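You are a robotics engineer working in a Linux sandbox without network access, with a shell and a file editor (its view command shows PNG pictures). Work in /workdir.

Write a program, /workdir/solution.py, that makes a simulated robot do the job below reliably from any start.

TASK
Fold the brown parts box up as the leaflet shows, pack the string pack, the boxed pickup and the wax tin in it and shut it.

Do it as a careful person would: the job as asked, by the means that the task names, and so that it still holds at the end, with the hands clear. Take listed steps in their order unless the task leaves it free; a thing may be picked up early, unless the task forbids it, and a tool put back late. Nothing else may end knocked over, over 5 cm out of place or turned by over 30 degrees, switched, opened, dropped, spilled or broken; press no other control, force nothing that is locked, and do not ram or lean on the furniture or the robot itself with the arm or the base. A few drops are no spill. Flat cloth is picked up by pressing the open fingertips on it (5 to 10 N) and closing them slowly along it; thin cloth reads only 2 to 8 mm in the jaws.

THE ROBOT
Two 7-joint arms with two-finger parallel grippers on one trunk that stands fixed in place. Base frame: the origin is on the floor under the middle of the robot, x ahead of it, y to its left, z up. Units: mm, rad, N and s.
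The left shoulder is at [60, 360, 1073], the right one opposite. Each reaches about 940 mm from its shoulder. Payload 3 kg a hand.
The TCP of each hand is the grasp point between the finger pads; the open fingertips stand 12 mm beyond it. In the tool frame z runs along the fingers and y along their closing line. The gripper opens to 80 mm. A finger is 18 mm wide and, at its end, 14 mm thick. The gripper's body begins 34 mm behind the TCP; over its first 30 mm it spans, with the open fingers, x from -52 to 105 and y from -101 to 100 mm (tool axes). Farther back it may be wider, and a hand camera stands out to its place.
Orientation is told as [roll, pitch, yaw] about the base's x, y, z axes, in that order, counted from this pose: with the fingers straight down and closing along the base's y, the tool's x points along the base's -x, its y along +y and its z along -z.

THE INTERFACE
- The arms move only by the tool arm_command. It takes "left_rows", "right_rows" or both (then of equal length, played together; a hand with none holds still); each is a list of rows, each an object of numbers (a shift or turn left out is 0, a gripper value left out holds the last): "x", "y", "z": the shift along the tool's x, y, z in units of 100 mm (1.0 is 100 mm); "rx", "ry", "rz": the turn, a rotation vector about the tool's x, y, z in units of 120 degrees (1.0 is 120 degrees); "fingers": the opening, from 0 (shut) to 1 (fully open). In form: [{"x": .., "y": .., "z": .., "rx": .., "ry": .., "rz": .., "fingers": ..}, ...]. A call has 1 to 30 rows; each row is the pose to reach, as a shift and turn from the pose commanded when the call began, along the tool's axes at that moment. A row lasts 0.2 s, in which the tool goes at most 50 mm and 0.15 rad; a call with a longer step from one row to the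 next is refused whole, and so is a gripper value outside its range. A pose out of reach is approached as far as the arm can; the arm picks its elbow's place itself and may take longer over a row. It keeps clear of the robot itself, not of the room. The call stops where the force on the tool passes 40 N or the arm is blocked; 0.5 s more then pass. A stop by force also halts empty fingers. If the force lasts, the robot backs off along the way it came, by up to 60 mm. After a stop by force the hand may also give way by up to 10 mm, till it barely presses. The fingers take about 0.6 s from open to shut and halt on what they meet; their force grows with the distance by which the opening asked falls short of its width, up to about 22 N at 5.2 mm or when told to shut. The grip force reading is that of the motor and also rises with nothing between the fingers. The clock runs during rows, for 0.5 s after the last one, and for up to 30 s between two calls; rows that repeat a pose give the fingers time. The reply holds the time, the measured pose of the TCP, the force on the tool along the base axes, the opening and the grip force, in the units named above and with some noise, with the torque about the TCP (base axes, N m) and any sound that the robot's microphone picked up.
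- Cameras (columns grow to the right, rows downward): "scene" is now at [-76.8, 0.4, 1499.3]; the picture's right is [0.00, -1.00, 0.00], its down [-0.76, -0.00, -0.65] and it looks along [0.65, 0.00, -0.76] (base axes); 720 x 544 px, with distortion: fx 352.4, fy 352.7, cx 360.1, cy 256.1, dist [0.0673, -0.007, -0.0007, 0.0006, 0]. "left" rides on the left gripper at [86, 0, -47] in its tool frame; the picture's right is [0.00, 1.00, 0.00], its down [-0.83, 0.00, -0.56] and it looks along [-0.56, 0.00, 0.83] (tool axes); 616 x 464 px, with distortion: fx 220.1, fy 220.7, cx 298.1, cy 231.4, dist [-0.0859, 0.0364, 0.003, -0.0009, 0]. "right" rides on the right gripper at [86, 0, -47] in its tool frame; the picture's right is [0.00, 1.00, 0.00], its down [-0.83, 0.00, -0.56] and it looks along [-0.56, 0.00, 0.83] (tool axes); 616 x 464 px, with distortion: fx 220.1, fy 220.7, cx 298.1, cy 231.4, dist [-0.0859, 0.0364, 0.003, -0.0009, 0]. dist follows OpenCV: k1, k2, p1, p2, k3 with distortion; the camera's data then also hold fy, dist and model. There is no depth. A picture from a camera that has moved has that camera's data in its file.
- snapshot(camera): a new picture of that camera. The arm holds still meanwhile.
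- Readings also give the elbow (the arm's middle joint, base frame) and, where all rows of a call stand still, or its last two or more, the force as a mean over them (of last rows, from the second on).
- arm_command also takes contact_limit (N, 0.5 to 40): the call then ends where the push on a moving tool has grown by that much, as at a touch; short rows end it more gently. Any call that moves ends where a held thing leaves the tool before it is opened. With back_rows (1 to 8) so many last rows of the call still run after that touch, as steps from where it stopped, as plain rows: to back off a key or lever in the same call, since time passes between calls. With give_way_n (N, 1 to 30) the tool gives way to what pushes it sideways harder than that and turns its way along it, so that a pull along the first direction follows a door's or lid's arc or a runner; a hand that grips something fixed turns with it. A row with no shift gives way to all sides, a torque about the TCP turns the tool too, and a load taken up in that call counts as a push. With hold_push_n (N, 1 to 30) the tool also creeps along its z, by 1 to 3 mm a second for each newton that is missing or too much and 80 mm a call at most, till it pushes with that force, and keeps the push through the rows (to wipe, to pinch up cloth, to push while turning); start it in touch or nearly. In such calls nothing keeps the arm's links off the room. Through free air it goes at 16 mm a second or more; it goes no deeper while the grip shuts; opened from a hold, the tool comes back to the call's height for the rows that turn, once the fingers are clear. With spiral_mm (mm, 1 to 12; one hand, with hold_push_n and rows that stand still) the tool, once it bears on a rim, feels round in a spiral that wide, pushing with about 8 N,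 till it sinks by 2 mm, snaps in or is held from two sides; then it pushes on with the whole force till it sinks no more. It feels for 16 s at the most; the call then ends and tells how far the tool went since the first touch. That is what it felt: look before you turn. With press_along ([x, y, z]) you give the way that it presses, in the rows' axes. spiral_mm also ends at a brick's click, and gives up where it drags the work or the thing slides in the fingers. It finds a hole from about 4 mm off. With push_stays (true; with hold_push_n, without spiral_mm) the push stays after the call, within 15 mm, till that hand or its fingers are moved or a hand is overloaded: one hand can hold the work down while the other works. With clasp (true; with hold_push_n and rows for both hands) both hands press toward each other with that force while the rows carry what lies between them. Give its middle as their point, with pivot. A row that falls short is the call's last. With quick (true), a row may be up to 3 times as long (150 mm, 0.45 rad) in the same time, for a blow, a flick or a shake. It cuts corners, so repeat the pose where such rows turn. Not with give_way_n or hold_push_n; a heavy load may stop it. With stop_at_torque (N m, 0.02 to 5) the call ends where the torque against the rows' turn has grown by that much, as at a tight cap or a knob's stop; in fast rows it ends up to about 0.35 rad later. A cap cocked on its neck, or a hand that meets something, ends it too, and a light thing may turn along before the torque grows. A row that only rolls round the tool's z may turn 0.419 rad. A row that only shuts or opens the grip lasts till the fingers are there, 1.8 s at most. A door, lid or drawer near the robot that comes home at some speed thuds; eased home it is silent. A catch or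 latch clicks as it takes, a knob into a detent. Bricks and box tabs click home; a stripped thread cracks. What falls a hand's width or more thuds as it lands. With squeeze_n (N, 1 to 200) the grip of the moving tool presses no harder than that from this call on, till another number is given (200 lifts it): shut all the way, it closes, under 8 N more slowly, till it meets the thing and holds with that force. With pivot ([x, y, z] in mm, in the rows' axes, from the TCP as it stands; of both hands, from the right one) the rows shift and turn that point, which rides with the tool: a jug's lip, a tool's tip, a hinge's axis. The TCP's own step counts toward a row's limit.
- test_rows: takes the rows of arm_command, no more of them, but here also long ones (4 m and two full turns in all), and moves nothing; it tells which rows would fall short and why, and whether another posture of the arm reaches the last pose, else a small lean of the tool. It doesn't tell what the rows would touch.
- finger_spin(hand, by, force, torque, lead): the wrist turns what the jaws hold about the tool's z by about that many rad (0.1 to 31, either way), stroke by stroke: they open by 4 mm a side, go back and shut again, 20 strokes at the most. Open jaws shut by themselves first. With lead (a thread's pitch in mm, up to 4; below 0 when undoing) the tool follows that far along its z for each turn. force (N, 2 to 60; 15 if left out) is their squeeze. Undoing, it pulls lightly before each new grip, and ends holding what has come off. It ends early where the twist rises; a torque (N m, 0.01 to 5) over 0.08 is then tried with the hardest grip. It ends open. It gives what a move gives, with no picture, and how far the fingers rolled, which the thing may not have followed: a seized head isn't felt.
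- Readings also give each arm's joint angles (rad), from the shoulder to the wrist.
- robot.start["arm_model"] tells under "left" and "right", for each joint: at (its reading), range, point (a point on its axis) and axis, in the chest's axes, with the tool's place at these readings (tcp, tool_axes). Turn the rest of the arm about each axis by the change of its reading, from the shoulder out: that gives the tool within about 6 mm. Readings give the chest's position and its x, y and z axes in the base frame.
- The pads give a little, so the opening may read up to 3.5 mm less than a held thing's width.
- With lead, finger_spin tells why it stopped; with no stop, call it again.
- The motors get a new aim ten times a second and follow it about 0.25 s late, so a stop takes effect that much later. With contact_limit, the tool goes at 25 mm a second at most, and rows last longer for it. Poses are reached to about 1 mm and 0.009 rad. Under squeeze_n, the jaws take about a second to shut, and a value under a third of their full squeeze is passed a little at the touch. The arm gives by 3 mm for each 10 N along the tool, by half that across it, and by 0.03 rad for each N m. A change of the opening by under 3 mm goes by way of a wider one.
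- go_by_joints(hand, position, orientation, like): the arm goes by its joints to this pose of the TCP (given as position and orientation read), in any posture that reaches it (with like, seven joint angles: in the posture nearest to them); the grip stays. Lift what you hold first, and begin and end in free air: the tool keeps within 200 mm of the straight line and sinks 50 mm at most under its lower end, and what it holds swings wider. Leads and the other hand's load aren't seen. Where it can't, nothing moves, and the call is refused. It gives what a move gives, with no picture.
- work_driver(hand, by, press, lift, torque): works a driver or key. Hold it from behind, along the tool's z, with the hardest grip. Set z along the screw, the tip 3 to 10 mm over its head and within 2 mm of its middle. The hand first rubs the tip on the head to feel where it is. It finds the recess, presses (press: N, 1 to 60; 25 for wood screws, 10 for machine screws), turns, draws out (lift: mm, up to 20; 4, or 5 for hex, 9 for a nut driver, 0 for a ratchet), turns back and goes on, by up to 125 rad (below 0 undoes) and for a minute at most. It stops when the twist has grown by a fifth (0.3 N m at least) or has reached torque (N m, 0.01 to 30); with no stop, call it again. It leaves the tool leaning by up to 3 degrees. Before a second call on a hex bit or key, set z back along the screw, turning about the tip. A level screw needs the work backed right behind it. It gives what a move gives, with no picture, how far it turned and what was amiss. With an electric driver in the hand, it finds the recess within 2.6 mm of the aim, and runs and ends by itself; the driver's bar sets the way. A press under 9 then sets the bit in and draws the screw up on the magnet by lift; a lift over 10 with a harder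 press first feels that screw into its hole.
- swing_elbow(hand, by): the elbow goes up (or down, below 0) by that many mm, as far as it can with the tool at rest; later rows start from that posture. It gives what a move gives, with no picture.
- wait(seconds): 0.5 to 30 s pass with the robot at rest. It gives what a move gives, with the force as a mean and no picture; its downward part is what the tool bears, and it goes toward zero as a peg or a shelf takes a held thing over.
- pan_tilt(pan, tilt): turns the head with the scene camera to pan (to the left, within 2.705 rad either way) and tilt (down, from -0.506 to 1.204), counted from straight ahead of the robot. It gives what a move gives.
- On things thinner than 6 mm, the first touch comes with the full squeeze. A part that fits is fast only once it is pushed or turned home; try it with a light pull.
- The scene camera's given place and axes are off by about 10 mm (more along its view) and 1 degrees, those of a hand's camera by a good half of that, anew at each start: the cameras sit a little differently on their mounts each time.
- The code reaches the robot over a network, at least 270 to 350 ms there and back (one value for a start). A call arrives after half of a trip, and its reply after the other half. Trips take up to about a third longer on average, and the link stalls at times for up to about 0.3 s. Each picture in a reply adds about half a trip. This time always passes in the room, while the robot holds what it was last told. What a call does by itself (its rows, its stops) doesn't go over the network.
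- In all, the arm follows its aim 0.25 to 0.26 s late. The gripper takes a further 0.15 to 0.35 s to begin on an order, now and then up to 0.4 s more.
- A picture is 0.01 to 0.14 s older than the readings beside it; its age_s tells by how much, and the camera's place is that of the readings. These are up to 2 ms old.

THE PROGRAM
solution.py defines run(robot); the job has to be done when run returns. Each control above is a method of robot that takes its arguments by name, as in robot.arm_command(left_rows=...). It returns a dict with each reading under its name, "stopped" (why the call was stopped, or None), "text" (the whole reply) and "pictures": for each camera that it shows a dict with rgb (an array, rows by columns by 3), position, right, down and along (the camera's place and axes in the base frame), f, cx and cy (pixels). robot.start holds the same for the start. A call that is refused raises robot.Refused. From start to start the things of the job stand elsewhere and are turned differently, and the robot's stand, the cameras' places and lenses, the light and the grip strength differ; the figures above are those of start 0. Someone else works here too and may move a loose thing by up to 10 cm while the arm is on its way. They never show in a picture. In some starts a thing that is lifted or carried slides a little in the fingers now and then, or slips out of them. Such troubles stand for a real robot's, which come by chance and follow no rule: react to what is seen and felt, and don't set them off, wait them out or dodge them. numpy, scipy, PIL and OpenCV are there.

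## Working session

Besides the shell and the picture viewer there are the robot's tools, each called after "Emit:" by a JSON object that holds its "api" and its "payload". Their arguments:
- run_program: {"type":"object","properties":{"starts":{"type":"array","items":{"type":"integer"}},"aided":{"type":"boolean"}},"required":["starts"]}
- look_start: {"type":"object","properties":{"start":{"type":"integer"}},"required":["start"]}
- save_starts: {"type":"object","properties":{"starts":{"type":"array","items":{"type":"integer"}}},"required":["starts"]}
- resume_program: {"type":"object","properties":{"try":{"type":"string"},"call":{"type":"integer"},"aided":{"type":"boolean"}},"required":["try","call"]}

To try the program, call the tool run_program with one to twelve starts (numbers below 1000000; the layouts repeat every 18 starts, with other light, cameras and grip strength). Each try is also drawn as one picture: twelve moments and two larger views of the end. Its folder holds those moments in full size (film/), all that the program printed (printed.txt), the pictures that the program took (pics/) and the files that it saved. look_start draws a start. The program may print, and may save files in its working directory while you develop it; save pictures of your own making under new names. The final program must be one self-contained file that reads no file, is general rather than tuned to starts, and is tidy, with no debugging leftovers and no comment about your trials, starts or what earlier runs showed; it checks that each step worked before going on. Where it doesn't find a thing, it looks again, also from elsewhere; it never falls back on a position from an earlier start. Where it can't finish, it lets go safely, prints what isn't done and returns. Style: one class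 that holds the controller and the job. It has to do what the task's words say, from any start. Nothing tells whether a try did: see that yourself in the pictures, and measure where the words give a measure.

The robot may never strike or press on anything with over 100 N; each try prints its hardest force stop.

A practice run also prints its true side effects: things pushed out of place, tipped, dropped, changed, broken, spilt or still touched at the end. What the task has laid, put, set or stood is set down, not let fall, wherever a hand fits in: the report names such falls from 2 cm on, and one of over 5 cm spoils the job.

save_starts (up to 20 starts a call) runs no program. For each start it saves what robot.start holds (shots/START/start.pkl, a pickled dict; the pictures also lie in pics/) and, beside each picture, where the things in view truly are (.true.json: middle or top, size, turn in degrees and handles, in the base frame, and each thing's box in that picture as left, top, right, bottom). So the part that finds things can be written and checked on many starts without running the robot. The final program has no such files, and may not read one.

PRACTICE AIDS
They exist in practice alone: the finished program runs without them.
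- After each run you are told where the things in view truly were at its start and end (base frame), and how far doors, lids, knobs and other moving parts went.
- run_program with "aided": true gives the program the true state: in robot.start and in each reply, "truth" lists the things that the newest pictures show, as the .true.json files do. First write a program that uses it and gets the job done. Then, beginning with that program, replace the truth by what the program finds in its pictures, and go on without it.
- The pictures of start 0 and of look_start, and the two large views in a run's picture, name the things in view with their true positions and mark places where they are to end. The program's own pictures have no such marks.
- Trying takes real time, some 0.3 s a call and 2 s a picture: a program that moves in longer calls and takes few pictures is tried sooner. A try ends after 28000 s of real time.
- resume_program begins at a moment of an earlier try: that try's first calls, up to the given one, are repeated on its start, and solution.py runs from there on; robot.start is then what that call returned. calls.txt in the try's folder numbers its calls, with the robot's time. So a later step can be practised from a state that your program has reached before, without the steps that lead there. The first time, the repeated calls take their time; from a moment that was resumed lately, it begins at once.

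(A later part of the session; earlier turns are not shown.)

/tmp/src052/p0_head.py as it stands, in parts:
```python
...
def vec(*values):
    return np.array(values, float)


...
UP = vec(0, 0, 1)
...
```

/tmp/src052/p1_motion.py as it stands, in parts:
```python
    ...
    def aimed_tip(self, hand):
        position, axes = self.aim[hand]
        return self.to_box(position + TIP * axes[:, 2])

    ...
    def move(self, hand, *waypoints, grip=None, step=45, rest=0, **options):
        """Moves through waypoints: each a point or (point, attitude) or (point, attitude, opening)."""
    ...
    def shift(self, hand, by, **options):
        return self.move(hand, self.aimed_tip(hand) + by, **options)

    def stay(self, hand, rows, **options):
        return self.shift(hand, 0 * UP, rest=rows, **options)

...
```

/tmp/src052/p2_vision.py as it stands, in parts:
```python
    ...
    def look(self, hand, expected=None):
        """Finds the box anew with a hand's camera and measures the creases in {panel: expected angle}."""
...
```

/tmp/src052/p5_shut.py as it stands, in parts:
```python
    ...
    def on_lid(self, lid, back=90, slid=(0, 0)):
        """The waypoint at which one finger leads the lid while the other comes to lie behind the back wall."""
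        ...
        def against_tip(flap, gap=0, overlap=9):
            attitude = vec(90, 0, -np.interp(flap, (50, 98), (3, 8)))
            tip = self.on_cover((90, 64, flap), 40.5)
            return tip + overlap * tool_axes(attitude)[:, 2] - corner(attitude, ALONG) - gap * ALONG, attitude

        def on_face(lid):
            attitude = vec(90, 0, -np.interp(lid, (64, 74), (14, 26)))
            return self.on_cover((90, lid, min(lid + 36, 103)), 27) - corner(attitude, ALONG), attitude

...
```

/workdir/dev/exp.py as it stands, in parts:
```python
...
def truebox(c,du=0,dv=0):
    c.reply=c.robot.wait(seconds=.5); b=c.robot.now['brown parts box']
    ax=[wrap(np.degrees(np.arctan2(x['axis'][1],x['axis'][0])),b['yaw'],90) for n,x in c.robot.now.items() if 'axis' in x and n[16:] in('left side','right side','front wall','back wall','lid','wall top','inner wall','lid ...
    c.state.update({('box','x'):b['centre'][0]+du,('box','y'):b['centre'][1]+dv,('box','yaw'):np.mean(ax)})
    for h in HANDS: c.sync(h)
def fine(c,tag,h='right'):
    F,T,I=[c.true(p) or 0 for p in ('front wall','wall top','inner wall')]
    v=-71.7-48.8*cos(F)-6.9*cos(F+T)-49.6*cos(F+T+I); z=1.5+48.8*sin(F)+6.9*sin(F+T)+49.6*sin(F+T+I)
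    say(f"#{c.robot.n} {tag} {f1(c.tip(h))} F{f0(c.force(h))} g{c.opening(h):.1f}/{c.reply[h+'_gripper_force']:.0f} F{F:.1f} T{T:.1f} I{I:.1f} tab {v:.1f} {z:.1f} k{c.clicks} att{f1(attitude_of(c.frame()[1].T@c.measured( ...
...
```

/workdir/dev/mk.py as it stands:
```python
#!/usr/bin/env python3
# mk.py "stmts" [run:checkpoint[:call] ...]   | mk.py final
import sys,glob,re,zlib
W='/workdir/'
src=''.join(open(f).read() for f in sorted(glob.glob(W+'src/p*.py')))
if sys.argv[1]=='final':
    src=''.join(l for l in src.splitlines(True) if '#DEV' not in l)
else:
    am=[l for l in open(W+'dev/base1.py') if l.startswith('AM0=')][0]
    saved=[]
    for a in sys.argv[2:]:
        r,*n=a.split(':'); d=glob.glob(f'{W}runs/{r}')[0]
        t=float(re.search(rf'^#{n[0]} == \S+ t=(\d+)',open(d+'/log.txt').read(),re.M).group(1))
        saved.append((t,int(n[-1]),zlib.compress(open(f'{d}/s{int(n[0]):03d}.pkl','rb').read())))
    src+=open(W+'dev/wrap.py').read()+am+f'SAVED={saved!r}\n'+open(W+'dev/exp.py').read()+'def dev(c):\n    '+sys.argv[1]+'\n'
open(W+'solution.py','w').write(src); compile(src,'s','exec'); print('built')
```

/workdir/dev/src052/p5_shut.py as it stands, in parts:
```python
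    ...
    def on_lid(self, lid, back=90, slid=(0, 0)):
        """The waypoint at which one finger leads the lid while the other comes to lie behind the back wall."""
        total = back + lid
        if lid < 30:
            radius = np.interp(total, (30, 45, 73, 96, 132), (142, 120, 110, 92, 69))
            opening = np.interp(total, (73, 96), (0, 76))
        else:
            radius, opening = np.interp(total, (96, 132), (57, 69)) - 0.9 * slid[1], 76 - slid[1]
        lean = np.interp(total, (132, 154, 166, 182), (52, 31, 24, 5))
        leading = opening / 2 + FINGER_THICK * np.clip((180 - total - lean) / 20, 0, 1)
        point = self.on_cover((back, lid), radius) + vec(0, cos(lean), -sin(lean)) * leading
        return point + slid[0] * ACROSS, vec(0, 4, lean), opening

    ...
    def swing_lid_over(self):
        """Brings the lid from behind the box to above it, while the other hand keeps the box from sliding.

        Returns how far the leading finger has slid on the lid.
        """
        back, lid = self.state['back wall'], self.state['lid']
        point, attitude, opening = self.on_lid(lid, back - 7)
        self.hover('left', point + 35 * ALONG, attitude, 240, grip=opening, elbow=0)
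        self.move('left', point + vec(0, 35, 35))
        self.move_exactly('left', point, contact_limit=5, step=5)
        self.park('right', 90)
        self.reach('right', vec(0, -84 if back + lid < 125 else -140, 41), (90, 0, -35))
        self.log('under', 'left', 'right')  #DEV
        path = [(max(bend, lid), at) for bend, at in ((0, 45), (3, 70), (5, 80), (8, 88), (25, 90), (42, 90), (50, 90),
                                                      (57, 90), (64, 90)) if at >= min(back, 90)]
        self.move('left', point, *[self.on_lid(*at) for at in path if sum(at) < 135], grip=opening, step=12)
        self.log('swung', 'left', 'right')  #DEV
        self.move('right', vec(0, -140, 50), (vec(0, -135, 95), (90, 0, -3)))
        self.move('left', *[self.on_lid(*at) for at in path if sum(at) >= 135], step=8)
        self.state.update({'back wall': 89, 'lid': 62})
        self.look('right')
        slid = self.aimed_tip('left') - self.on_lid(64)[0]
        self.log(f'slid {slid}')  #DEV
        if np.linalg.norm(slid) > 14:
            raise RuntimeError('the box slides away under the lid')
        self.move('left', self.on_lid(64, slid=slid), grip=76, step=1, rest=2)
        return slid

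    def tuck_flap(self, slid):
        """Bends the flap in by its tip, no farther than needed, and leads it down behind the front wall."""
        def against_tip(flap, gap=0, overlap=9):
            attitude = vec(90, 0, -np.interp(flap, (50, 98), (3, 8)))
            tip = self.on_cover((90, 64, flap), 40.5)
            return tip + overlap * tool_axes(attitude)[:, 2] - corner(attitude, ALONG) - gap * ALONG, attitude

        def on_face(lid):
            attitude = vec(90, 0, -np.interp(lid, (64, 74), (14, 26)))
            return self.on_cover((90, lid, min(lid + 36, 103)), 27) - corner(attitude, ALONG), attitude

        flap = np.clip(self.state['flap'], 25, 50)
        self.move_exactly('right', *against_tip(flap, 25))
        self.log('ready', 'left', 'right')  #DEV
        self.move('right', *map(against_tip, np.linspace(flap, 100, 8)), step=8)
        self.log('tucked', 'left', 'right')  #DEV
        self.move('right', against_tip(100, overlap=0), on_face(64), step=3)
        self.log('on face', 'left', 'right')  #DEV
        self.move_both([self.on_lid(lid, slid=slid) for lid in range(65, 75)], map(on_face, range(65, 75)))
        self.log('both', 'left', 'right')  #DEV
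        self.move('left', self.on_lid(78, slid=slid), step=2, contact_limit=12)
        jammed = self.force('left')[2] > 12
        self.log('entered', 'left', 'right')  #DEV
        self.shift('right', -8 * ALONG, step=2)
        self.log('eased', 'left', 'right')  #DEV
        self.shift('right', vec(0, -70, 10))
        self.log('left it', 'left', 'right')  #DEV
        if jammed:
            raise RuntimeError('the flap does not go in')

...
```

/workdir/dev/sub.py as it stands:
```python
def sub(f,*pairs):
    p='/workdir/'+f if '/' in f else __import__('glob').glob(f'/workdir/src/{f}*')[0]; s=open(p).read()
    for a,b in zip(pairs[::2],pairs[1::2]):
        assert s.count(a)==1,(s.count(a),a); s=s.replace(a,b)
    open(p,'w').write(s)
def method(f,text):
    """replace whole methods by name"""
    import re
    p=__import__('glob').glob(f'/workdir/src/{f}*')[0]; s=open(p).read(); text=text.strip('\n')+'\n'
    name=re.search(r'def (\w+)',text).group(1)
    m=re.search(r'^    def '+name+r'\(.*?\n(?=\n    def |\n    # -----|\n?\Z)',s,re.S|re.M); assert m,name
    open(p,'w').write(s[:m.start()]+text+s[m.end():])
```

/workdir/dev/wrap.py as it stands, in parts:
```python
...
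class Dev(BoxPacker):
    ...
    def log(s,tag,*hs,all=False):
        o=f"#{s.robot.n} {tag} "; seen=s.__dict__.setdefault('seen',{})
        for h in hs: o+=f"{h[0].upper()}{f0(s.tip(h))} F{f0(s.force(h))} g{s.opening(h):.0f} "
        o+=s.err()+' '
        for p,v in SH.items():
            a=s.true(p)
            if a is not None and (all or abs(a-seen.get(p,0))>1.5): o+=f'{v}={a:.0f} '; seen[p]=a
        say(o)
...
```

```bash
cd /workdir; cat > /tmp/e.py <<'E'
from sub import *
sub('p5','''np.interp(total, (96, 132), (57, 69)) - 0.9 * slid[1], 76 - slid[1]
        lean = np.interp(total, (132, 154, 166, 182), (52, 31, 24, 5))
''','''np.interp(total, (96, 132), (57, 69)) - 0.9 * slid[1], 76
        lean = np.interp(total, (132, 154, 166, 182), (52, 31, 24, 5)) + min(1.1 * slid[1], 13)
''','''        self.look('right')
        slid = self.aimed_tip('left') - self.on_lid(64)[0]
        self.log(f'slid {slid}')  #DEV
        if np.linalg.norm(slid) > 14:
            raise RuntimeError('the box slides away under the lid')
        self.move('left', self.on_lid(64, slid=slid), grip=76, step=1, rest=2)
''','''        slid = np.zeros(3)
        for _ in range(2):
            self.look('right')
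            slid += self.aimed_tip('left') - self.on_lid(64, slid=slid)[0]
            self.log(f'slid {slid}')  #DEV
            if np.linalg.norm(slid) > 18:
                raise RuntimeError('the box slides away under the lid')
            self.move('left', self.on_lid(64, slid=slid), step=2)
''','''        def against_tip(flap, gap=0, overlap=9):''','''        def against_tip(flap, gap=0):''','tip + overlap * tool','tip + 9 * tool',
'''np.interp(lid, (64, 74), (14, 26))''','''np.interp(lid, (70, 75), (14, 24))''',
'''min(lid + 36, 103)), 27)''','''103), 26)''',
'''        self.move('right', against_tip(100, overlap=0), on_face(64), step=3)
''','''        self.move('left', self.on_lid(70, slid=slid), step=1.5, rest=3)
        self.log('past', 'left', 'right')  #DEV
        self.move('right', on_face(70), step=3)
''','''for lid in range(65, 75)], map(on_face, range(65, 75)))''','''for lid in range(71, 76)], map(on_face, range(71, 76)))''')
E
dev/py /tmp/e.py && dev/mk.py "c.attempt(c.shut,1)" 052_start16:603; for s in 3 8; do grep -E ' (pinch \[|squeeze|open \[)' runs/052_start$s/log.txt | sed -E 's/att\[[^]]*\]//; s/box.*//; s/squeeze/sq/' | cut -c1-110 | head -28; echo; done
```

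```text
built
#292 pinch [0.9 -69.5 13.4] F[1 -0 -1] g9.1/19 F90.6 T58.4 I121.0 tab -65.3 4.3 k0  
#294 sq 18 [2.9 -68.3 8.6] F[-5 -4 28] g9.2/19 F90.5 T60.6 I118.9 tab -65.2 4.0 k0  
#296 sq 10 [3.3 -68.1 8.4] F[-5 -2 30] g9.2/19 F90.4 T61.8 I117.8 tab -65.3 3.9 k0  
#298 sq 7 [3.6 -67.9 8.2] F[-2 -1 29] g9.2/19 F90.3 T63.2 I116.5 tab -65.3 3.8 k0  
#300 sq 6 [3.8 -67.8 8.1] F[-3 -2 30] g9.2/20 F90.3 T64.5 I115.3 tab -65.3 3.6 k0  
#302 sq 5 [4.1 -67.6 7.9] F[-4 -2 30] g9.2/19 F90.2 T65.9 I113.9 tab -65.2 3.5 k0  
#304 sq 4 [4.3 -67.6 7.8] F[-4 -2 30] g9.2/20 F90.1 T67.3 I112.6 tab -65.2 3.4 k0  
#306 open [5.8 -66.4 7.4] F[-8 -3 30] g14.2/4 F89.4 T71.0 I103.4 tab -60.4 3.3 k0  
#309 pinch [4.3 -67.7 8.0] F[-1 -0 -1] g8.9/25 F90.1 T67.8 I112.1 tab -65.2 3.3 k0  
#311 sq 18 [5.5 -67.2 7.6] F[-9 -3 28] g8.9/25 F90.1 T68.4 I111.6 tab -65.3 3.2 k0  
#313 sq 10 [6.1 -66.9 7.5] F[-7 -5 30] g8.9/26 F90.1 T69.0 I111.1 tab -65.3 3.2 k0  
#315 sq 7 [6.8 -66.6 7.7] F[-7 -5 28] g8.9/26 F90.1 T69.5 I110.6 tab -65.3 3.1 k0  
#317 sq 6 [7.1 -66.3 7.5] F[-6 -1 28] g8.9/26 F90.0 T70.2 I109.9 tab -65.3 3.0 k0  
#319 sq 5 [7.6 -66.1 7.4] F[-6 -3 28] g8.9/26 F90.0 T70.9 I109.2 tab -65.3 3.0 k0  
#321 sq 4 [7.9 -65.8 7.2] F[-5 -3 28] g8.9/26 F90.0 T71.6 I108.6 tab -65.3 2.9 k0  
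#323 open [9.8 -65.7 7.4] F[-8 -3 27] g14.8/6 F89.3 T71.7 I101.4 tab -59.2 3.4 k0  
#326 pinch [9.2 -66.0 8.4] F[-0 0 1] g8.9/25 F90.1 T68.4 I111.6 tab -65.3 3.2 k0  
#328 sq 18 [10.5 -65.4 8.0] F[-9 -5 28] g8.9/25 F90.3 T68.8 I111.2 tab -65.3 3.2 k0  
#330 sq 10 [10.9 -65.2 7.9] F[-7 -5 30] g8.9/25 F90.3 T69.4 I110.6 tab -65.2 3.1 k0  
#332 sq 7 [11.4 -64.9 7.6] F[-9 -5 30] g9.0/25 F90.3 T70.1 I110.0 tab -65.3 3.0 k0  
#334 sq 6 [11.7 -64.7 7.5] F[-7 -4 30] g9.0/25 F90.3 T70.8 I109.3 tab -65.3 2.9 k0  
#336 sq 5 [12.2 -64.5 7.4] F[-5 -3 32] g9.0/25 F90.3 T71.5 I108.6 tab -65.2 2.9 k0  
#338 sq 4 [12.5 -64.3 7.3] F[-5 -3 32] g9.0/25 F90.2 T72.5 I107.7 tab -65.3 2.8 k0  
#340 open [15.5 -62.4 7.1] F[-9 -4 33] g14.3/0 F90.5 T69.5 I107.2 tab -62.4 3.1 k0  
#343 pinch [14.0 -64.8 9.2] F[0 0 0] g9.1/16 F90.2 T66.2 I113.7 tab -65.3 3.5 k0  
#345 sq 18 [15.7 -64.3 7.5] F[-7 -5 28] g9.2/17 F90.3 T70.7 I109.4 tab -65.3 2.9 k0  
#347 sq 10 [16.1 -64.2 7.3] F[-7 -6 30] g9.2/17 F90.3 T73.2 I107.1 tab -65.3 2.7 k0  
#349 sq 7 [16.3 -63.9 6.9] F[-7 -5 30] g9.2/17 F90.2 T75.3 I104.9 tab -65.2 2.4 k0  

#293 pinch [-0.6 -71.0 13.7] F[0 -1 2] g9.0/22 F90.6 T58.3 I121.0 tab -65.2 4.3 k0  
#295 sq 18 [1.4 -69.5 8.7] F[-4 -1 23] g9.0/21 F90.5 T60.3 I119.2 tab -65.3 4.1 k0  
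#297 sq 10 [1.8 -69.6 8.0] F[-5 -2 29] g9.1/22 F90.5 T61.2 I118.3 tab -65.2 4.0 k0  
#299 sq 7 [2.0 -69.4 7.9] F[-7 -3 30] g9.1/21 F90.4 T62.0 I117.6 tab -65.2 3.9 k0  
#301 sq 6 [2.3 -69.2 7.8] F[-4 -3 28] g9.1/22 F90.4 T62.8 I116.8 tab -65.2 3.8 k0  
#303 sq 5 [2.6 -69.1 8.0] F[-3 -3 29] g9.1/22 F90.3 T63.7 I116.1 tab -65.3 3.7 k0  
#305 sq 4 [2.7 -69.1 7.9] F[-4 -1 28] g9.1/21 F90.3 T64.5 I115.2 tab -65.2 3.6 k0  
#307 open [4.9 -68.4 7.1] F[-7 -4 30] g15.5/4 F89.2 T72.2 I100.4 tab -58.8 3.4 k0  
#311 pinch [5.1 -68.2 12.6] F[0 0 -1] g8.9/22 F90.5 T60.2 I119.3 tab -65.3 4.1 k0  
#313 sq 18 [6.6 -67.4 8.3] F[-9 -4 28] g9.0/22 F90.4 T61.7 I117.9 tab -65.3 3.9 k0  
#315 sq 10 [7.2 -67.2 8.1] F[-8 -5 29] g9.0/22 F90.3 T64.0 I115.7 tab -65.2 3.7 k0  
#317 sq 7 [7.4 -67.2 7.8] F[-6 -3 30] g9.0/22 F90.2 T65.8 I114.1 tab -65.3 3.5 k0  
#319 sq 6 [7.9 -66.9 7.3] F[-8 -4 28] g9.1/22 F90.1 T67.2 I112.8 tab -65.3 3.4 k0  
#321 sq 5 [8.2 -66.7 7.2] F[-5 -3 27] g9.1/22 F90.1 T68.4 I111.6 tab -65.3 3.2 k0  
#323 sq 4 [8.6 -66.6 7.2] F[-5 -2 29] g9.1/23 F90.0 T69.7 I110.4 tab -65.3 3.1 k0  
#325 open [9.7 -66.0 7.1] F[-10 -5 30] g15.2/3 F89.4 T71.6 I101.6 tab -59.3 3.4 k0  
#328 pinch [9.4 -67.3 8.3] F[0 0 -1] g8.9/22 F90.1 T68.2 I111.8 tab -65.3 3.3 k0  
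#330 sq 18 [10.8 -66.7 7.6] F[-10 -7 29] g8.9/22 F90.3 T69.1 I111.0 tab -65.3 3.1 k0  
#332 sq 10 [11.1 -66.5 7.5] F[-6 -5 29] g8.9/22 F90.3 T70.3 I109.8 tab -65.3 3.0 k0  
#334 sq 7 [11.6 -66.4 7.2] F[-7 -5 29] g8.9/22 F90.2 T71.6 I108.6 tab -65.3 2.9 k0  
#336 sq 6 [11.9 -66.2 7.0] F[-5 -4 28] g8.9/21 F90.1 T72.9 I107.3 tab -65.3 2.7 k0  
#338 sq 5 [12.2 -66.0 6.9] F[-4 -5 28] g8.9/22 F90.1 T74.1 I106.2 tab -65.3 2.6 k0  
#340 sq 4 [12.5 -65.6 6.8] F[-4 -2 29] g8.9/22 F90.0 T75.4 I104.9 tab -65.3 2.4 k0  
#342 open [14.0 -63.2 5.4] F[-9 -2 30] g14.1/0 F90.5 T88.2 I92.2 tab -65.2 0.9 k2  
```

```bash
cd /workdir; for d in runs/052* runs/049*; do echo -n "${d:5}: "; grep -E ' (pinch \[|squeeze|open \[)' $d/log.txt | sed -E 's/#[0-9]+ (pinch|squeeze |open)([0-9]*).* g([0-9.]+)\/([0-9]+) .*T([0-9]+)\..*/\2:\4,T\5/' | head -9 | tr '\n' ' '; echo; done
```

```text
052_start0: :16,T58 18:17,T61 10:12,T71 7:7,T81 :0,T88 
052_start12: :21,T58 18:19,T60 10:10,T64 7:8,T81 :0,T88 
052_start14: :17,T58 18:18,T60 10:12,T67 7:8,T80 :0,T88 
052_start15: :17,T58 18:17,T60 10:17,T62 7:18,T65 6:18,T67 5:18,T68 4:18,T70 :0,T70 :21,T64 
052_start16: :17,T57 18:17,T60 10:18,T61 7:18,T62 6:18,T64 5:18,T66 4:18,T68 :0,T69 :20,T66 
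052_start17: :16,T58 18:17,T60 10:17,T61 7:17,T62 6:17,T63 5:18,T65 4:17,T66 :5,T72 :28,T65 
052_start2: :18,T58 18:16,T61 10:13,T69 7:9,T81 :0,T88 
052_start3: :19,T58 18:19,T60 10:19,T61 7:19,T63 6:20,T64 5:19,T65 4:20,T67 :4,T71 :25,T67 
052_start4: :16,T58 18:17,T60 10:10,T71 7:7,T81 :0,T88 
052_start5: :17,T58 18:18,T61 10:12,T71 7:8,T80 :0,T87 
052_start6: :16,T58 18:17,T59 10:11,T63 7:8,T80 :0,T87 
052_start8: :22,T58 18:21,T60 10:22,T61 7:21,T62 6:22,T62 5:22,T63 4:21,T64 :4,T72 :22,T60 
049_start1: :16,T58 18:18,T60 10:11,T69 7:7,T81 :0,T88 
049_start10: :26,T58 18:26,T60 10:26,T60 7:26,T60 6:27,T60 5:27,T61 4:27,T61 :6,T71 :26,T65 
049_start13: :16,T58 18:19,T61 10:10,T76 7:7,T82 :0,T88 
049_start16: :17,T57 18:17,T61 10:10,T75 7:6,T82 :0,T87 
049_start6: :21,T58 18:22,T60 10:12,T68 7:7,T80 :0,T88 
049_start9: :18,T58 18:18,T60 10:18,T61 7:18,T64 6:18,T65 5:18,T67 4:19,T69 :4,T71 :29,T68 
```

Emit:
{"api": "resume_program", "payload": {"try": "052_start16", "call": 603, "aided": true}}

```text
start 16: the program ran to its end; ended at 1339 s after 46 calls; force stops 0; side effects: none; picture: runs/053_start16/film.png
truly, at the start (base frame, mm): brown parts box middle [569.0, 88.0, 741.0], turned 12.0 degrees; string pack middle [779.0, 165.0, 748.0], turned 140.0 degrees; brown parts box inside top [568.0, 90.0, 743.0], turned 12.0 degrees; boxed pickup middle [754.0, -140.0, 750.0], turned -78.0 degrees; wax tin middle [842.0, -53.0, 749.0], turned 150.0 degrees; brown parts box inner wall middle [600.0, -60.0, 741.0], turned to 0.0 degrees (shut 90.0, open 0.0); brown parts box left front ear middle [485.0, -29.0, 741.0], turned to -0.0 degrees (shut 90.0, open 0.0); brown parts box wall top middle [594.0, -34.0, 741.0], turned to -0.0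 degrees (shut 90.0, open 0.0); brown parts box front wall middle [588.0, -6.0, 741.0], turned to -0.0 degrees (shut 90.0, open 0.0); brown parts box back wall middle [549.0, 182.0, 741.0], turned to -0.0 degrees (shut 90.0, open 0.0); brown parts box lid middle [531.0, 271.0, 741.0], turned to 0.0 degrees (shut 90.0, open 0.0); brown parts box left back ear middle [445.0, 160.0, 741.0], turned to 0.0 degrees (shut 90.0, open 0.0); brown parts box left lid wing middle [436.0, 255.0, 741.0], turned to 0.0 degrees (shut 90.0, open 0.0); brown parts box right back ear middle [653.0, 203.0, 741.0], turned to 0.0 degrees (shut 90.0, open 0.0); brown parts box right lid wing middle [623.0, 294.0, 741.0], turned to 0.0 degrees (shut 90.0, open 0.0); brown parts box lid flap middle [513.0, 356.0, 741.0], turned to 0.0 degrees (shut 90.0, open 0.0)
truly, at the end (base frame, mm): brown parts box inside top [592.0, 41.0, 743.0], turned 8.0 degrees; brown parts box back wall middle [582.0, 112.0, 766.0], turned to 87.5 degrees (shut 90.0, open 0.0); brown parts box left lid wing middle [515.0, 34.0, 770.0], turned to 91.0 degrees (shut 90.0, open 0.0); brown parts box lid middle [591.0, 47.0, 788.0], turned to 94.3 degrees (shut 90.0, open 0.0); brown parts box left side middle [511.0, 29.0, 766.0], turned to 89.5 degrees (shut 90.0, open 0.0); brown parts box wall top middle [601.0, -28.0, 791.0], turned to 89.3 degrees (shut 90.0, open 0.0); brown parts box front wall middle [601.0, -32.0, 766.0], turned to 89.4 degrees (shut 90.0, open 0.0); brown parts box inner wall middle [600.0, -25.0, 766.0], turned to 89.8 degrees (shut 90.0, open 0.0)
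truly, parts that move: brown parts box inner wall turns from 90 (shut) to 0 (open) degrees: 0 at the start, 0 to 124.8 on the way, 89.8 at the end; brown parts box left front ear turns from 90 (shut) to 0 (open) degrees: -0 at the start, -9.7 to 142.7 on the way, 89.6 at the end; brown parts box wall top turns from 90 (shut) to 0 (open) degrees: -0 at the start, -0.2 to 91.1 on the way, 89.3 at the end; brown parts box front wall turns from 90 (shut) to 0 (open) degrees: -0 at the start, -0.2 to 93.1 on the way, 89.4 at the end; brown parts box back wall turns from 90 (shut) to 0 (open) degrees: -0 at the start, -0.6 to 90.5 on the way, 87.5 at the end; brown parts box lid turns from 90 (shut) to 0 (open) degrees: 0 at the start, -0.6 to 94.3 on the way, 94.3 at the end; brown parts box left back ear turns from 90 (shut) to 0 (open) degrees: 0 at the start, -9.7 to 167.8 on the way, 89.5 at the end; brown parts box left lid wing turns from 90 (shut) to 0 (open) degrees: 0 at the start, 0 to 165.6 on the way, 91 at the end
```

```bash
cd /workdir; cut -c1-150 runs/053*/log.txt
```

```text
#607 look l q=0.99 B:30/35 Lid:4/-1 Fl:48/50 box[-0.0 0.8]y0.4 
#618 under L[0 253 75] F[-0 -0 -1] g0 R[0 -84 41] F[0 0 -0] g0 box[-0.0 0.8]y0.4 
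#619 swung L[1 52 74] F[-1 2 1] g76 R[0 -84 42] F[0 1 0] g0 box[-0.2 -0.2]y0.4 B=90 Lid=40 
#622 look r q=0.90  box[-0.2 -0.2]y-0.2 Lid=61 
#622 slid [1.5 3.8 0. ] box[-0.2 -0.2]y-0.2 
#624 look r q=0.87  box[-0.8 0.0]y-0.1 
#624 slid [ 1.9  4.9 -0. ] box[-0.8 0.0]y-0.1 
#627 ready L[3 46 58] F[-0 0 2] g76 R[-0 -118 85] F[0 -1 -0] g0 box[-1.0 -1.0]y-0.1 
#628 tucked L[3 47 58] F[-1 3 2] g76 R[-0 -67 59] F[1 -3 -0] g0 box[0.2 -0.1]y-0.1 Lid=64 Fl=100 
#629 past L[3 44 53] F[0 1 1] g76 R[-0 -67 59] F[-0 -2 -0] g0 box[0.2 -0.1]y-0.1 Lid=70 Fl=105 
#630 on face L[3 44 53] F[-1 0 1] g76 R[-1 -65 68] F[-0 -1 1] g0 box[0.2 -0.1]y-0.1 NBe=90 B=86 Lid=76 Fl=99 
#631 both L[2 44 50] F[-1 3 2] g75 R[-0 -66 55] F[1 -2 1] g0 box[-0.5 2.0]y-0.6 Lid=80 Fl=93 
#632 entered L[3 43 49] F[-1 2 2] g75 R[-0 -66 55] F[0 -1 -1] g0 box[-0.5 2.0]y-0.6 Lid=81 
#633 eased L[3 43 49] F[-0 1 2] g75 R[-0 -74 56] F[1 1 -0] g0 box[0.5 1.8]y-0.6 
#634 left it L[3 43 49] F[-1 1 1] g76 R[1 -145 67] F[0 1 0] g0 box[0.5 1.8]y-0.6 
#636 pressed L[2 42 47] F[-0 1 1] g75 box[0.5 1.8]y-0.6 B=88 Lid=93 
#644 look l q=0.99 B:87/88 Lid:91/94 Fl:90/85 box[0.2 1.1]y-0.2 Fl=85 
#649 == shut t=1339 real=883 J=0.32l4 box[0.2 1.1]y-0.2 Ns=90 Fs=89 NFe=90 NBe=90 FBe=90 F=89 T=89 I=90 B=88 Lid=94 Nw=91 Fw=91 
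```

```bash
cd /workdir; cat >> dev/exp.py <<'E'
def expB(c):
    h='right'; truebox(c); fine(c,'start')
    c.stay(h,6,grip=0,squeeze_n=7,hard=True); fine(c,'sq7')
    c.stay(h,6,grip=4,hard=True); fine(c,'grip4')
    c.stay(h,6,grip=0,hard=True); fine(c,'grip0')
    for n in (5,7,10,12):
        c.move(h,vec(*c.aimed_tip(h)[:2],13),grip=15,rest=4,hard=True); fine(c,'open')
        c.stay(h,10,grip=0,squeeze_n=n,hard=True); fine(c,f'pinch{n}')
    for n in (7,10):
        c.move(h,vec(*c.aimed_tip(h)[:2],13),grip=15,rest=4,hard=True); fine(c,'open')
        c.stay(h,10,grip=0,squeeze_n=n,hard=True); fine(c,f'pinch{n}')
        for p in (15,22,29):
            c.stay(h,10,hold_push_n=p,hard=True); fine(c,f'push{p}')
        c.stay(h,5,grip=14,hard=True); c.stay(h,10,hold_push_n=25,hard=True); fine(c,'opened')
        if c.clicks: return
E
dev/mk.py "expB(c)" 052_start3:$(grep '== raise_front' runs/052_start3/log.txt | sed -E 's/#([0-9]+).*/\1/'):294
```

```text
built
```

Emit:
{"api": "resume_program", "payload": {"try": "052_start3", "call": 294, "aided": true}}

```text
start 3: the program ran to its end; ended at 724 s after 26 calls; force stops 0; side effects: order roll is still touched; picture: runs/054_start3/film.png
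truly, at the start (base frame, mm): brown parts box middle [488.0, -1.0, 741.0], turned -3.0 degrees; string pack middle [741.0, 136.0, 748.0], turned 98.0 degrees; brown parts box inside top [488.0, 1.0, 743.0], turned -3.0 degrees; boxed pickup middle [748.0, 3.0, 750.0], turned 65.0 degrees; wax tin middle [707.0, -123.0, 749.0], turned -172.0 degrees; brown parts box right lid wing middle [592.0, 185.0, 741.0], turned to 0.0 degrees (shut 90.0, open 0.0); brown parts box lid flap middle [500.0, 273.0, 741.0], turned to 0.0 degrees (shut 90.0, open 0.0); brown parts box lid middle [496.0, 186.0, 741.0], turned to -0.0 degrees (shut 90.0, open 0.0); brown parts box right back ear middle [598.0, 90.0, 741.0], turned to 0.0 degrees (shut 90.0, open 0.0); brown parts box inner wall middle [481.0, -152.0, 741.0], turned to 0.0 degrees (shut 90.0, open 0.0); brown parts box wall top middle [482.0, -125.0, 741.0], turned to -0.0 degrees (shut 90.0, open 0.0); brown parts box back wall middle [492.0, 95.0, 741.0], turned to -0.0 degrees (shut 90.0, open 0.0); brown parts box front wall middle [483.0, -97.0, 741.0], turned to -0.0 degrees (shut 90.0, open 0.0); brown parts box right front ear middle [589.0, -103.0, 741.0], turned to -0.0 degrees (shut 90.0, open 0.0); brown parts box left lid wing middle [401.0, 194.0, 741.0], turned to 0.0 degrees (shut 90.0, open 0.0); pin block middle [768.0, 465.0, 749.0], turned -90.0 degrees
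truly, at the end (base frame, mm): brown parts box middle [527.0, 27.0, 741.0], turned 6.0 degrees; string pack middle [741.0, 136.0, 748.0], turned 98.0 degrees; brown parts box inside top [527.0, 29.0, 743.0], turned 6.0 degrees; boxed pickup middle [748.0, 3.0, 750.0], turned 65.0 degrees; wax tin middle [707.0, -123.0, 749.0], turned -172.0 degrees; brown parts box inner wall middle [534.0, -37.0, 767.0], turned to 93.0 degrees (shut 90.0, open 0.0); brown parts box front wall middle [535.0, -44.0, 766.0], turned to 90.5 degrees (shut 90.0, open 0.0); brown parts box lid middle [506.0, 214.0, 742.0], turned to 0.0 degrees (shut 90.0, open 0.0); brown parts box wall top middle [534.0, -40.0, 791.0], turned to 87.2 degrees (shut 90.0, open 0.0); brown parts box right front ear middle [586.0, -35.0, 766.0], turned to 90.3 degrees (shut 90.0, open 0.0); brown parts box left front ear middle [482.0, -46.0, 766.0], turned to 90.3 degrees (shut 90.0, open 0.0); brown parts box back wall middle [516.0, 123.0, 741.0], turned to -0.0 degrees (shut 90.0, open 0.0); brown parts box left lid wing middle [411.0, 206.0, 742.0], turned to 0.2 degrees (shut 90.0, open 0.0); brown parts box right lid wing middle [601.0, 227.0, 742.0], turned to 0.1 degrees (shut 90.0, open 0.0); brown parts box right side middle [608.0, 36.0, 766.0], turned to 89.1 degrees (shut 90.0, open 0.0); brown parts box lid flap middle [497.0, 299.0, 742.0], turned to 0.5 degrees (shut 90.0, open 0.0)
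truly, parts that move: brown parts box right lid wing turns from 90 (shut) to 0 (open) degrees: 0 at the start, 0 to 0.1 on the way, 0.1 at the end; brown parts box lid flap turns from 90 (shut) to 0 (open) degrees: 0 at the start, 0 to 0.5 on the way, 0.5 at the end; brown parts box lid turns from 90 (shut) to 0 (open) degrees: -0 at the start, -0.5 to 0.1 on the way, 0 at the end; brown parts box right back ear turns from 90 (shut) to 0 (open) degrees: 0 at the start, -7.6 to 163.6 on the way, 93.8 at the end; brown parts box inner wall turns from 90 (shut) to 0 (open) degrees: 0 at the start, 0 to 123.8 on the way, 93 at the end; brown parts box wall top turns from 90 (shut) to 0 (open) degrees: -0 at the start, -0.2 to 87.2 on the way, 87.2 at the end; brown parts box back wall turns from 90 (shut) to 0 (open) degrees: -0 at the start, -1.2 to 1.3 on the way, -0 at the end; brown parts box front wall turns from 90 (shut) to 0 (open) degrees: -0 at the start, -0.2 to 92.6 on the way, 90.5 at the end
```

```bash
cd /workdir; sed -E 's/att\[[^]]*\]//; s/box.*//' runs/054*/log.txt | cut -c1-150
```

```text
#295 start [1.9 -68.0 8.3] F[-5 -4 28] g9.0/19 F90.5 T61.0 I118.6 tab -65.3 4.0 k0  
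#296 sq7 [2.0 -67.9 8.3] F[-3 -2 27] g9.0/19 F90.5 T61.3 I118.2 tab -65.2 4.0 k0  
#297 grip4 [2.0 -67.9 8.3] F[-0 -1 -0] g9.0/19 F90.4 T61.5 I118.1 tab -65.3 3.9 k0  
#298 grip0 [2.0 -67.9 8.3] F[0 0 -0] g9.0/19 F90.4 T61.5 I118.1 tab -65.3 3.9 k0  
#299 open [-0.1 -68.5 9.0] F[2 1 2] g15.4/1 F89.9 T56.0 I115.5 tab -58.7 5.1 k0  
#300 pinch5 [-0.1 -69.0 8.7] F[-0 -1 3] g9.0/8 F90.5 T59.8 I119.6 tab -65.2 4.1 k0  
#301 open [-0.1 -69.0 8.7] F[0 -1 3] g15.5/1 F90.3 T58.4 I116.4 tab -61.3 4.5 k0  
#302 pinch7 [-0.8 -69.0 8.6] F[1 0 3] g9.0/9 F90.5 T59.7 I119.7 tab -65.2 4.1 k0  
#303 open [-0.1 -68.6 9.0] F[-1 -0 3] g15.3/2 F89.9 T55.6 I115.7 tab -58.5 5.2 k0  
#304 pinch10 [0.0 -69.1 8.6] F[-0 -1 3] g9.2/9 F90.5 T59.7 I119.7 tab -65.2 4.1 k0  
#305 open [-0.6 -68.6 8.8] F[0 0 3] g15.0/1 F90.1 T58.0 I116.7 tab -61.3 4.6 k0  
#306 pinch12 [-0.7 -68.3 8.7] F[-1 -0 4] g8.9/19 F90.5 T59.3 I120.1 tab -65.2 4.2 k0  
#307 open [-0.6 -68.1 8.8] F[0 0 3] g14.9/0 F90.1 T58.1 I116.8 tab -61.4 4.5 k0  
#308 pinch7 [-0.7 -68.4 8.6] F[0 0 3] g8.8/12 F90.5 T59.5 I119.9 tab -65.2 4.1 k0  
#309 push15 [-0.5 -68.2 8.5] F[-4 -0 14] g8.8/12 F90.5 T60.4 I119.1 tab -65.2 4.1 k0  
#310 push22 [-0.0 -68.2 8.3] F[-7 -2 22] g8.9/12 F90.5 T61.0 I118.5 tab -65.2 4.0 k0  
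#311 push29 [0.5 -67.8 8.1] F[-7 -3 30] g8.9/13 F90.4 T62.8 I116.8 tab -65.2 3.8 k0  
#313 opened [2.2 -67.0 7.3] F[-6 -2 26] g14.9/4 F89.3 T71.3 I102.2 tab -59.6 3.4 k0  
#314 open [0.1 -68.0 9.4] F[0 0 1] g18.4/9 F89.5 T56.0 I112.5 tab -56.1 5.7 k0  
#315 pinch10 [0.1 -68.1 9.1] F[1 0 -0] g9.2/8 F90.5 T60.1 I119.4 tab -65.3 4.1 k0  
#316 push15 [0.9 -67.4 8.4] F[-4 -3 15] g9.2/8 F90.4 T61.9 I117.7 tab -65.3 3.9 k0  
#317 push22 [1.3 -67.3 7.9] F[-5 -4 22] g9.3/8 F90.2 T66.4 I113.5 tab -65.3 3.4 k0  
   !#318 heard: click, click
#318 push29 [2.2 -67.4 6.4] F[-7 -5 28] g9.5/10 F89.6 T80.5 I99.9 tab -65.2 1.9 k2  
#320 opened [3.7 -65.4 5.7] F[-7 -1 24] g14.4/0 F90.5 T87.2 I93.0 tab -65.0 1.0 k2  
```

```bash
cd /workdir; cat > /tmp/e.py <<'E'
from sub import *
method('p3','''
    def press_tabs_home(self):
        """Holds the tabs over their slots with a grip light enough to let them sink, and leans the palm on the wall."""
        hand = 'right'
        for squeeze in (5, 8, 4, 10, 5, 14):
            self.stay(hand, 4, grip=15, hard=True)
            self.move(hand, (vec(*self.aimed_tip(hand)[:2], 12), (0, 0, 0)), step=4, hard=True)
            self.stay(hand, 10, grip=0, squeeze_n=squeeze, hard=True)
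            fine(self, 'pinch')  #DEV
            for push in (14, 23, 29, 29, 29):
                self.stay(hand, 10, hold_push_n=push, squeeze_n=min(squeeze, 6), hard=True)
                fine(self, f'squeeze {push}')  #DEV
                if self.clicks >= 2:
                    break
            self.stay(hand, 5, grip=14, squeeze_n=200, hard=True)
            for push in (20, 28):
                self.stay(hand, 8, hold_push_n=push, hard=True)
            fine(self, 'open')  #DEV
            if self.clicks >= 2:
                break
        self.shift(hand, 14 * UP, grip=30, rest=3)
''')
E
dev/py /tmp/e.py; sed -n '617,626p' runs/050_start1/calls.txt; dev/mk.py "c.clear_hands(); truebox(c); c.attempt(c.shut,1)" 049_start1:574:623
```

```text
617 1281.5 s go_by_joints
618 1281.8 s snapshot
619 1282.5 s snapshot
620 1284.4 s arm_command
621 1285.4 s arm_command
622 1288.3 s arm_command
623 1290.3 s go_by_joints
624 1291.8 s arm_command
625 1294.5 s arm_command
626 1296.3 s go_by_joints
built
```

Emit:
{"api": "resume_program", "payload": {"try": "050_start1", "call": 623, "aided": true}}

```text
start 1: the program ran to its end; ended at 1376 s after 47 calls; force stops 0; side effects: none; picture: runs/055_start1/film.png
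truly, at the start (base frame, mm): brown parts box middle [636.0, 81.0, 741.0], turned 18.0 degrees; string pack middle [791.0, 226.0, 748.0], turned 87.0 degrees; brown parts box inside top [635.0, 83.0, 743.0], turned 18.0 degrees; boxed pickup middle [859.0, 36.0, 750.0], turned 156.0 degrees; wax tin middle [734.0, -168.0, 749.0], turned -171.0 degrees; brown parts box left lid wing middle [487.0, 234.0, 741.0], turned to 0.0 degrees (shut 90.0, open 0.0); brown parts box lid middle [579.0, 260.0, 741.0], turned to -0.0 degrees (shut 90.0, open 0.0); brown parts box lid flap middle [553.0, 342.0, 741.0], turned to 0.0 degrees (shut 90.0, open 0.0); brown parts box left back ear middle [506.0, 140.0, 741.0], turned to 0.0 degrees (shut 90.0, open 0.0); brown parts box back wall middle [606.0, 173.0, 741.0], turned to -0.0 degrees (shut 90.0, open 0.0); brown parts box right lid wing middle [669.0, 291.0, 741.0], turned to 0.0 degrees (shut 90.0, open 0.0); brown parts box inner wall middle [681.0, -63.0, 741.0], turned to 0.0 degrees (shut 90.0, open 0.0); brown parts box right back ear middle [708.0, 204.0, 741.0], turned to 0.0 degrees (shut 90.0, open 0.0); brown parts box left front ear middle [564.0, -44.0, 741.0], turned to -0.0 degrees (shut 90.0, open 0.0); brown parts box left side middle [534.0, 49.0, 741.0], turned to -0.0 degrees (shut 90.0, open 0.0); brown parts box wall top middle [673.0, -37.0, 741.0], turned to -0.0 degrees (shut 90.0, open 0.0)
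truly, at the end (base frame, mm): brown parts box inside top [607.0, 25.0, 743.0], turned 7.0 degrees; brown parts box back wall middle [598.0, 95.0, 766.0], turned to 87.6 degrees (shut 90.0, open 0.0); brown parts box wall top middle [616.0, -45.0, 791.0], turned to 89.6 degrees (shut 90.0, open 0.0); brown parts box front wall middle [616.0, -48.0, 766.0], turned to 89.4 degrees (shut 90.0, open 0.0); brown parts box left lid wing middle [530.0, 18.0, 769.0], turned to 90.9 degrees (shut 90.0, open 0.0); brown parts box lid middle [606.0, 30.0, 787.0], turned to 95.0 degrees (shut 90.0, open 0.0); brown parts box inner wall middle [615.0, -41.0, 766.0], turned to 89.9 degrees (shut 90.0, open 0.0); brown parts box left side middle [526.0, 13.0, 766.0], turned to 89.7 degrees (shut 90.0, open 0.0)
truly, parts that move: brown parts box left lid wing turns from 90 (shut) to 0 (open) degrees: 0 at the start, 0 to 92.1 on the way, 90.9 at the end; brown parts box lid turns from 90 (shut) to 0 (open) degrees: -0 at the start, -0.5 to 95 on the way, 95 at the end; brown parts box lid flap turns from 90 (shut) to 0 (open) degrees: 0 at the start, 0 to 95.6 on the way, 84.3 at the end; brown parts box left back ear turns from 90 (shut) to 0 (open) degrees: 0 at the start, 0 to 91.5 on the way, 89.6 at the end; brown parts box back wall turns from 90 (shut) to 0 (open) degrees: -0 at the start, -0 to 90.6 on the way, 87.6 at the end; brown parts box right lid wing turns from 90 (shut) to 0 (open) degrees: 0 at the start, 0 to 91.8 on the way, 90.6 at the end; brown parts box inner wall turns from 90 (shut) to 0 (open) degrees: 0 at the start, 0 to 89.9 on the way, 89.9 at the end; brown parts box right back ear turns from 90 (shut) to 0 (open) degrees: 0 at the start, 0 to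 90.3 on the way, 89.5 at the end
```

```bash
cd /workdir; cut -c1-170 runs/055*/log.txt
```

```text
#629 look l q=0.98 B:52/51 Lid:51/52 Fl:37/36 box[0.1 0.2]y0.2 B=51 Lid=52 Fl=36 
#639 under L[0 133 53] F[-0 0 -0] g76 R[0 -84 41] F[-0 0 -1] g0 box[0.1 0.2]y0.2 
#640 swung L[1 60 72] F[-0 0 1] g76 R[0 -84 41] F[-0 -0 0] g0 box[-0.4 -3.7]y0.2 FBe=89 B=74 Lid=58 
#643 look r q=0.92  box[-0.6 -0.9]y-0.1 NBe=89 B=84 Lid=70 
#643 slid [0.3 3.8 0. ] box[-0.6 -0.9]y-0.1 
#645 look r q=0.89  box[-0.5 -1.0]y-0.1 
#645 slid [ 0.3  3.8 -0. ] box[-0.5 -1.0]y-0.1 
#648 ready L[1 45 58] F[-1 0 1] g76 R[-0 -121 93] F[-1 0 -1] g0 box[-0.5 -1.0]y-0.1 
#649 tucked L[1 46 59] F[-1 2 2] g76 R[-1 -68 59] F[1 -3 -0] g0 box[-0.4 0.0]y-0.1 Fl=94 
#650 past L[1 44 54] F[0 1 1] g76 R[-1 -68 60] F[-0 -3 -0] g0 box[-0.4 0.0]y-0.7 Lid=76 Fl=96 
#651 on face L[1 44 54] F[-1 1 2] g76 R[-0 -66 68] F[0 -3 1] g0 box[-0.3 1.0]y-0.7 Fl=92 
#652 both L[1 43 51] F[-1 1 2] g76 R[-1 -67 56] F[1 -2 -0] g0 box[-0.3 1.0]y-0.1 Lid=80 
#653 entered L[1 43 49] F[-1 1 2] g76 R[-0 -67 56] F[-1 0 1] g0 box[-0.3 1.0]y-0.1 B=86 Lid=82 
#654 eased L[1 43 49] F[0 0 3] g76 R[0 -75 55] F[-1 0 -0] g0 box[-0.3 1.0]y-0.1 
#655 left it L[1 43 49] F[-1 1 2] g76 R[1 -145 66] F[1 -0 -1] g0 box[-0.3 1.0]y-0.1 
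#657 pressed L[0 41 46] F[-0 -0 1] g76 box[-0.3 1.0]y-0.7 Lid=95 
#665 look l q=0.99 B:87/88 Lid:92/95 Fl:90/84 box[-0.7 0.5]y-0.1 Fl=84 
#670 == shut t=1376 real=123 J=0.32l4 box[-0.7 0.5]y-0.1 Ns=90 Fs=89 NBe=90 FBe=90 F=89 T=90 I=90 B=88 Lid=95 Nw=91 Fl=84 
```

```bash
cd /workdir && wc -l src/*.py && cat dev/mk.py
```

```text
  115 src/p0_head.py
  219 src/p1_motion.py
  329 src/p2_vision.py
  329 src/p3_fold.py
  242 src/p4_pack.py
  110 src/p5_shut.py
   58 src/p9_job.py
 1402 total
#!/usr/bin/env python3
# mk.py "stmts" [run:checkpoint[:call] ...]   | mk.py final
import sys,glob,re,zlib
W='/workdir/'
src=''.join(open(f).read() for f in sorted(glob.glob(W+'src/p*.py')))
if sys.argv[1]=='final':
    src=''.join(l for l in src.splitlines(True) if '#DEV' not in l)
else:
    am=[l for l in open(W+'dev/base1.py') if l.startswith('AM0=')][0]
    saved=[]
    for a in sys.argv[2:]:
        r,*n=a.split(':'); d=glob.glob(f'{W}runs/{r}')[0]
        t=float(re.search(rf'^#{n[0]} == \S+ t=(\d+)',open(d+'/log.txt').read(),re.M).group(1))
        saved.append((t,int(n[-1]),zlib.compress(open(f'{d}/s{int(n[0]):03d}.pkl','rb').read())))
    src+=open(W+'dev/wrap.py').read()+am+f'SAVED={saved!r}\n'+open(W+'dev/exp.py').read()+'def dev(c):\n    '+sys.argv[1]+'\n'
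open(W+'solution.py','w').write(src); compile(src,'s','exec'); print('built')
```

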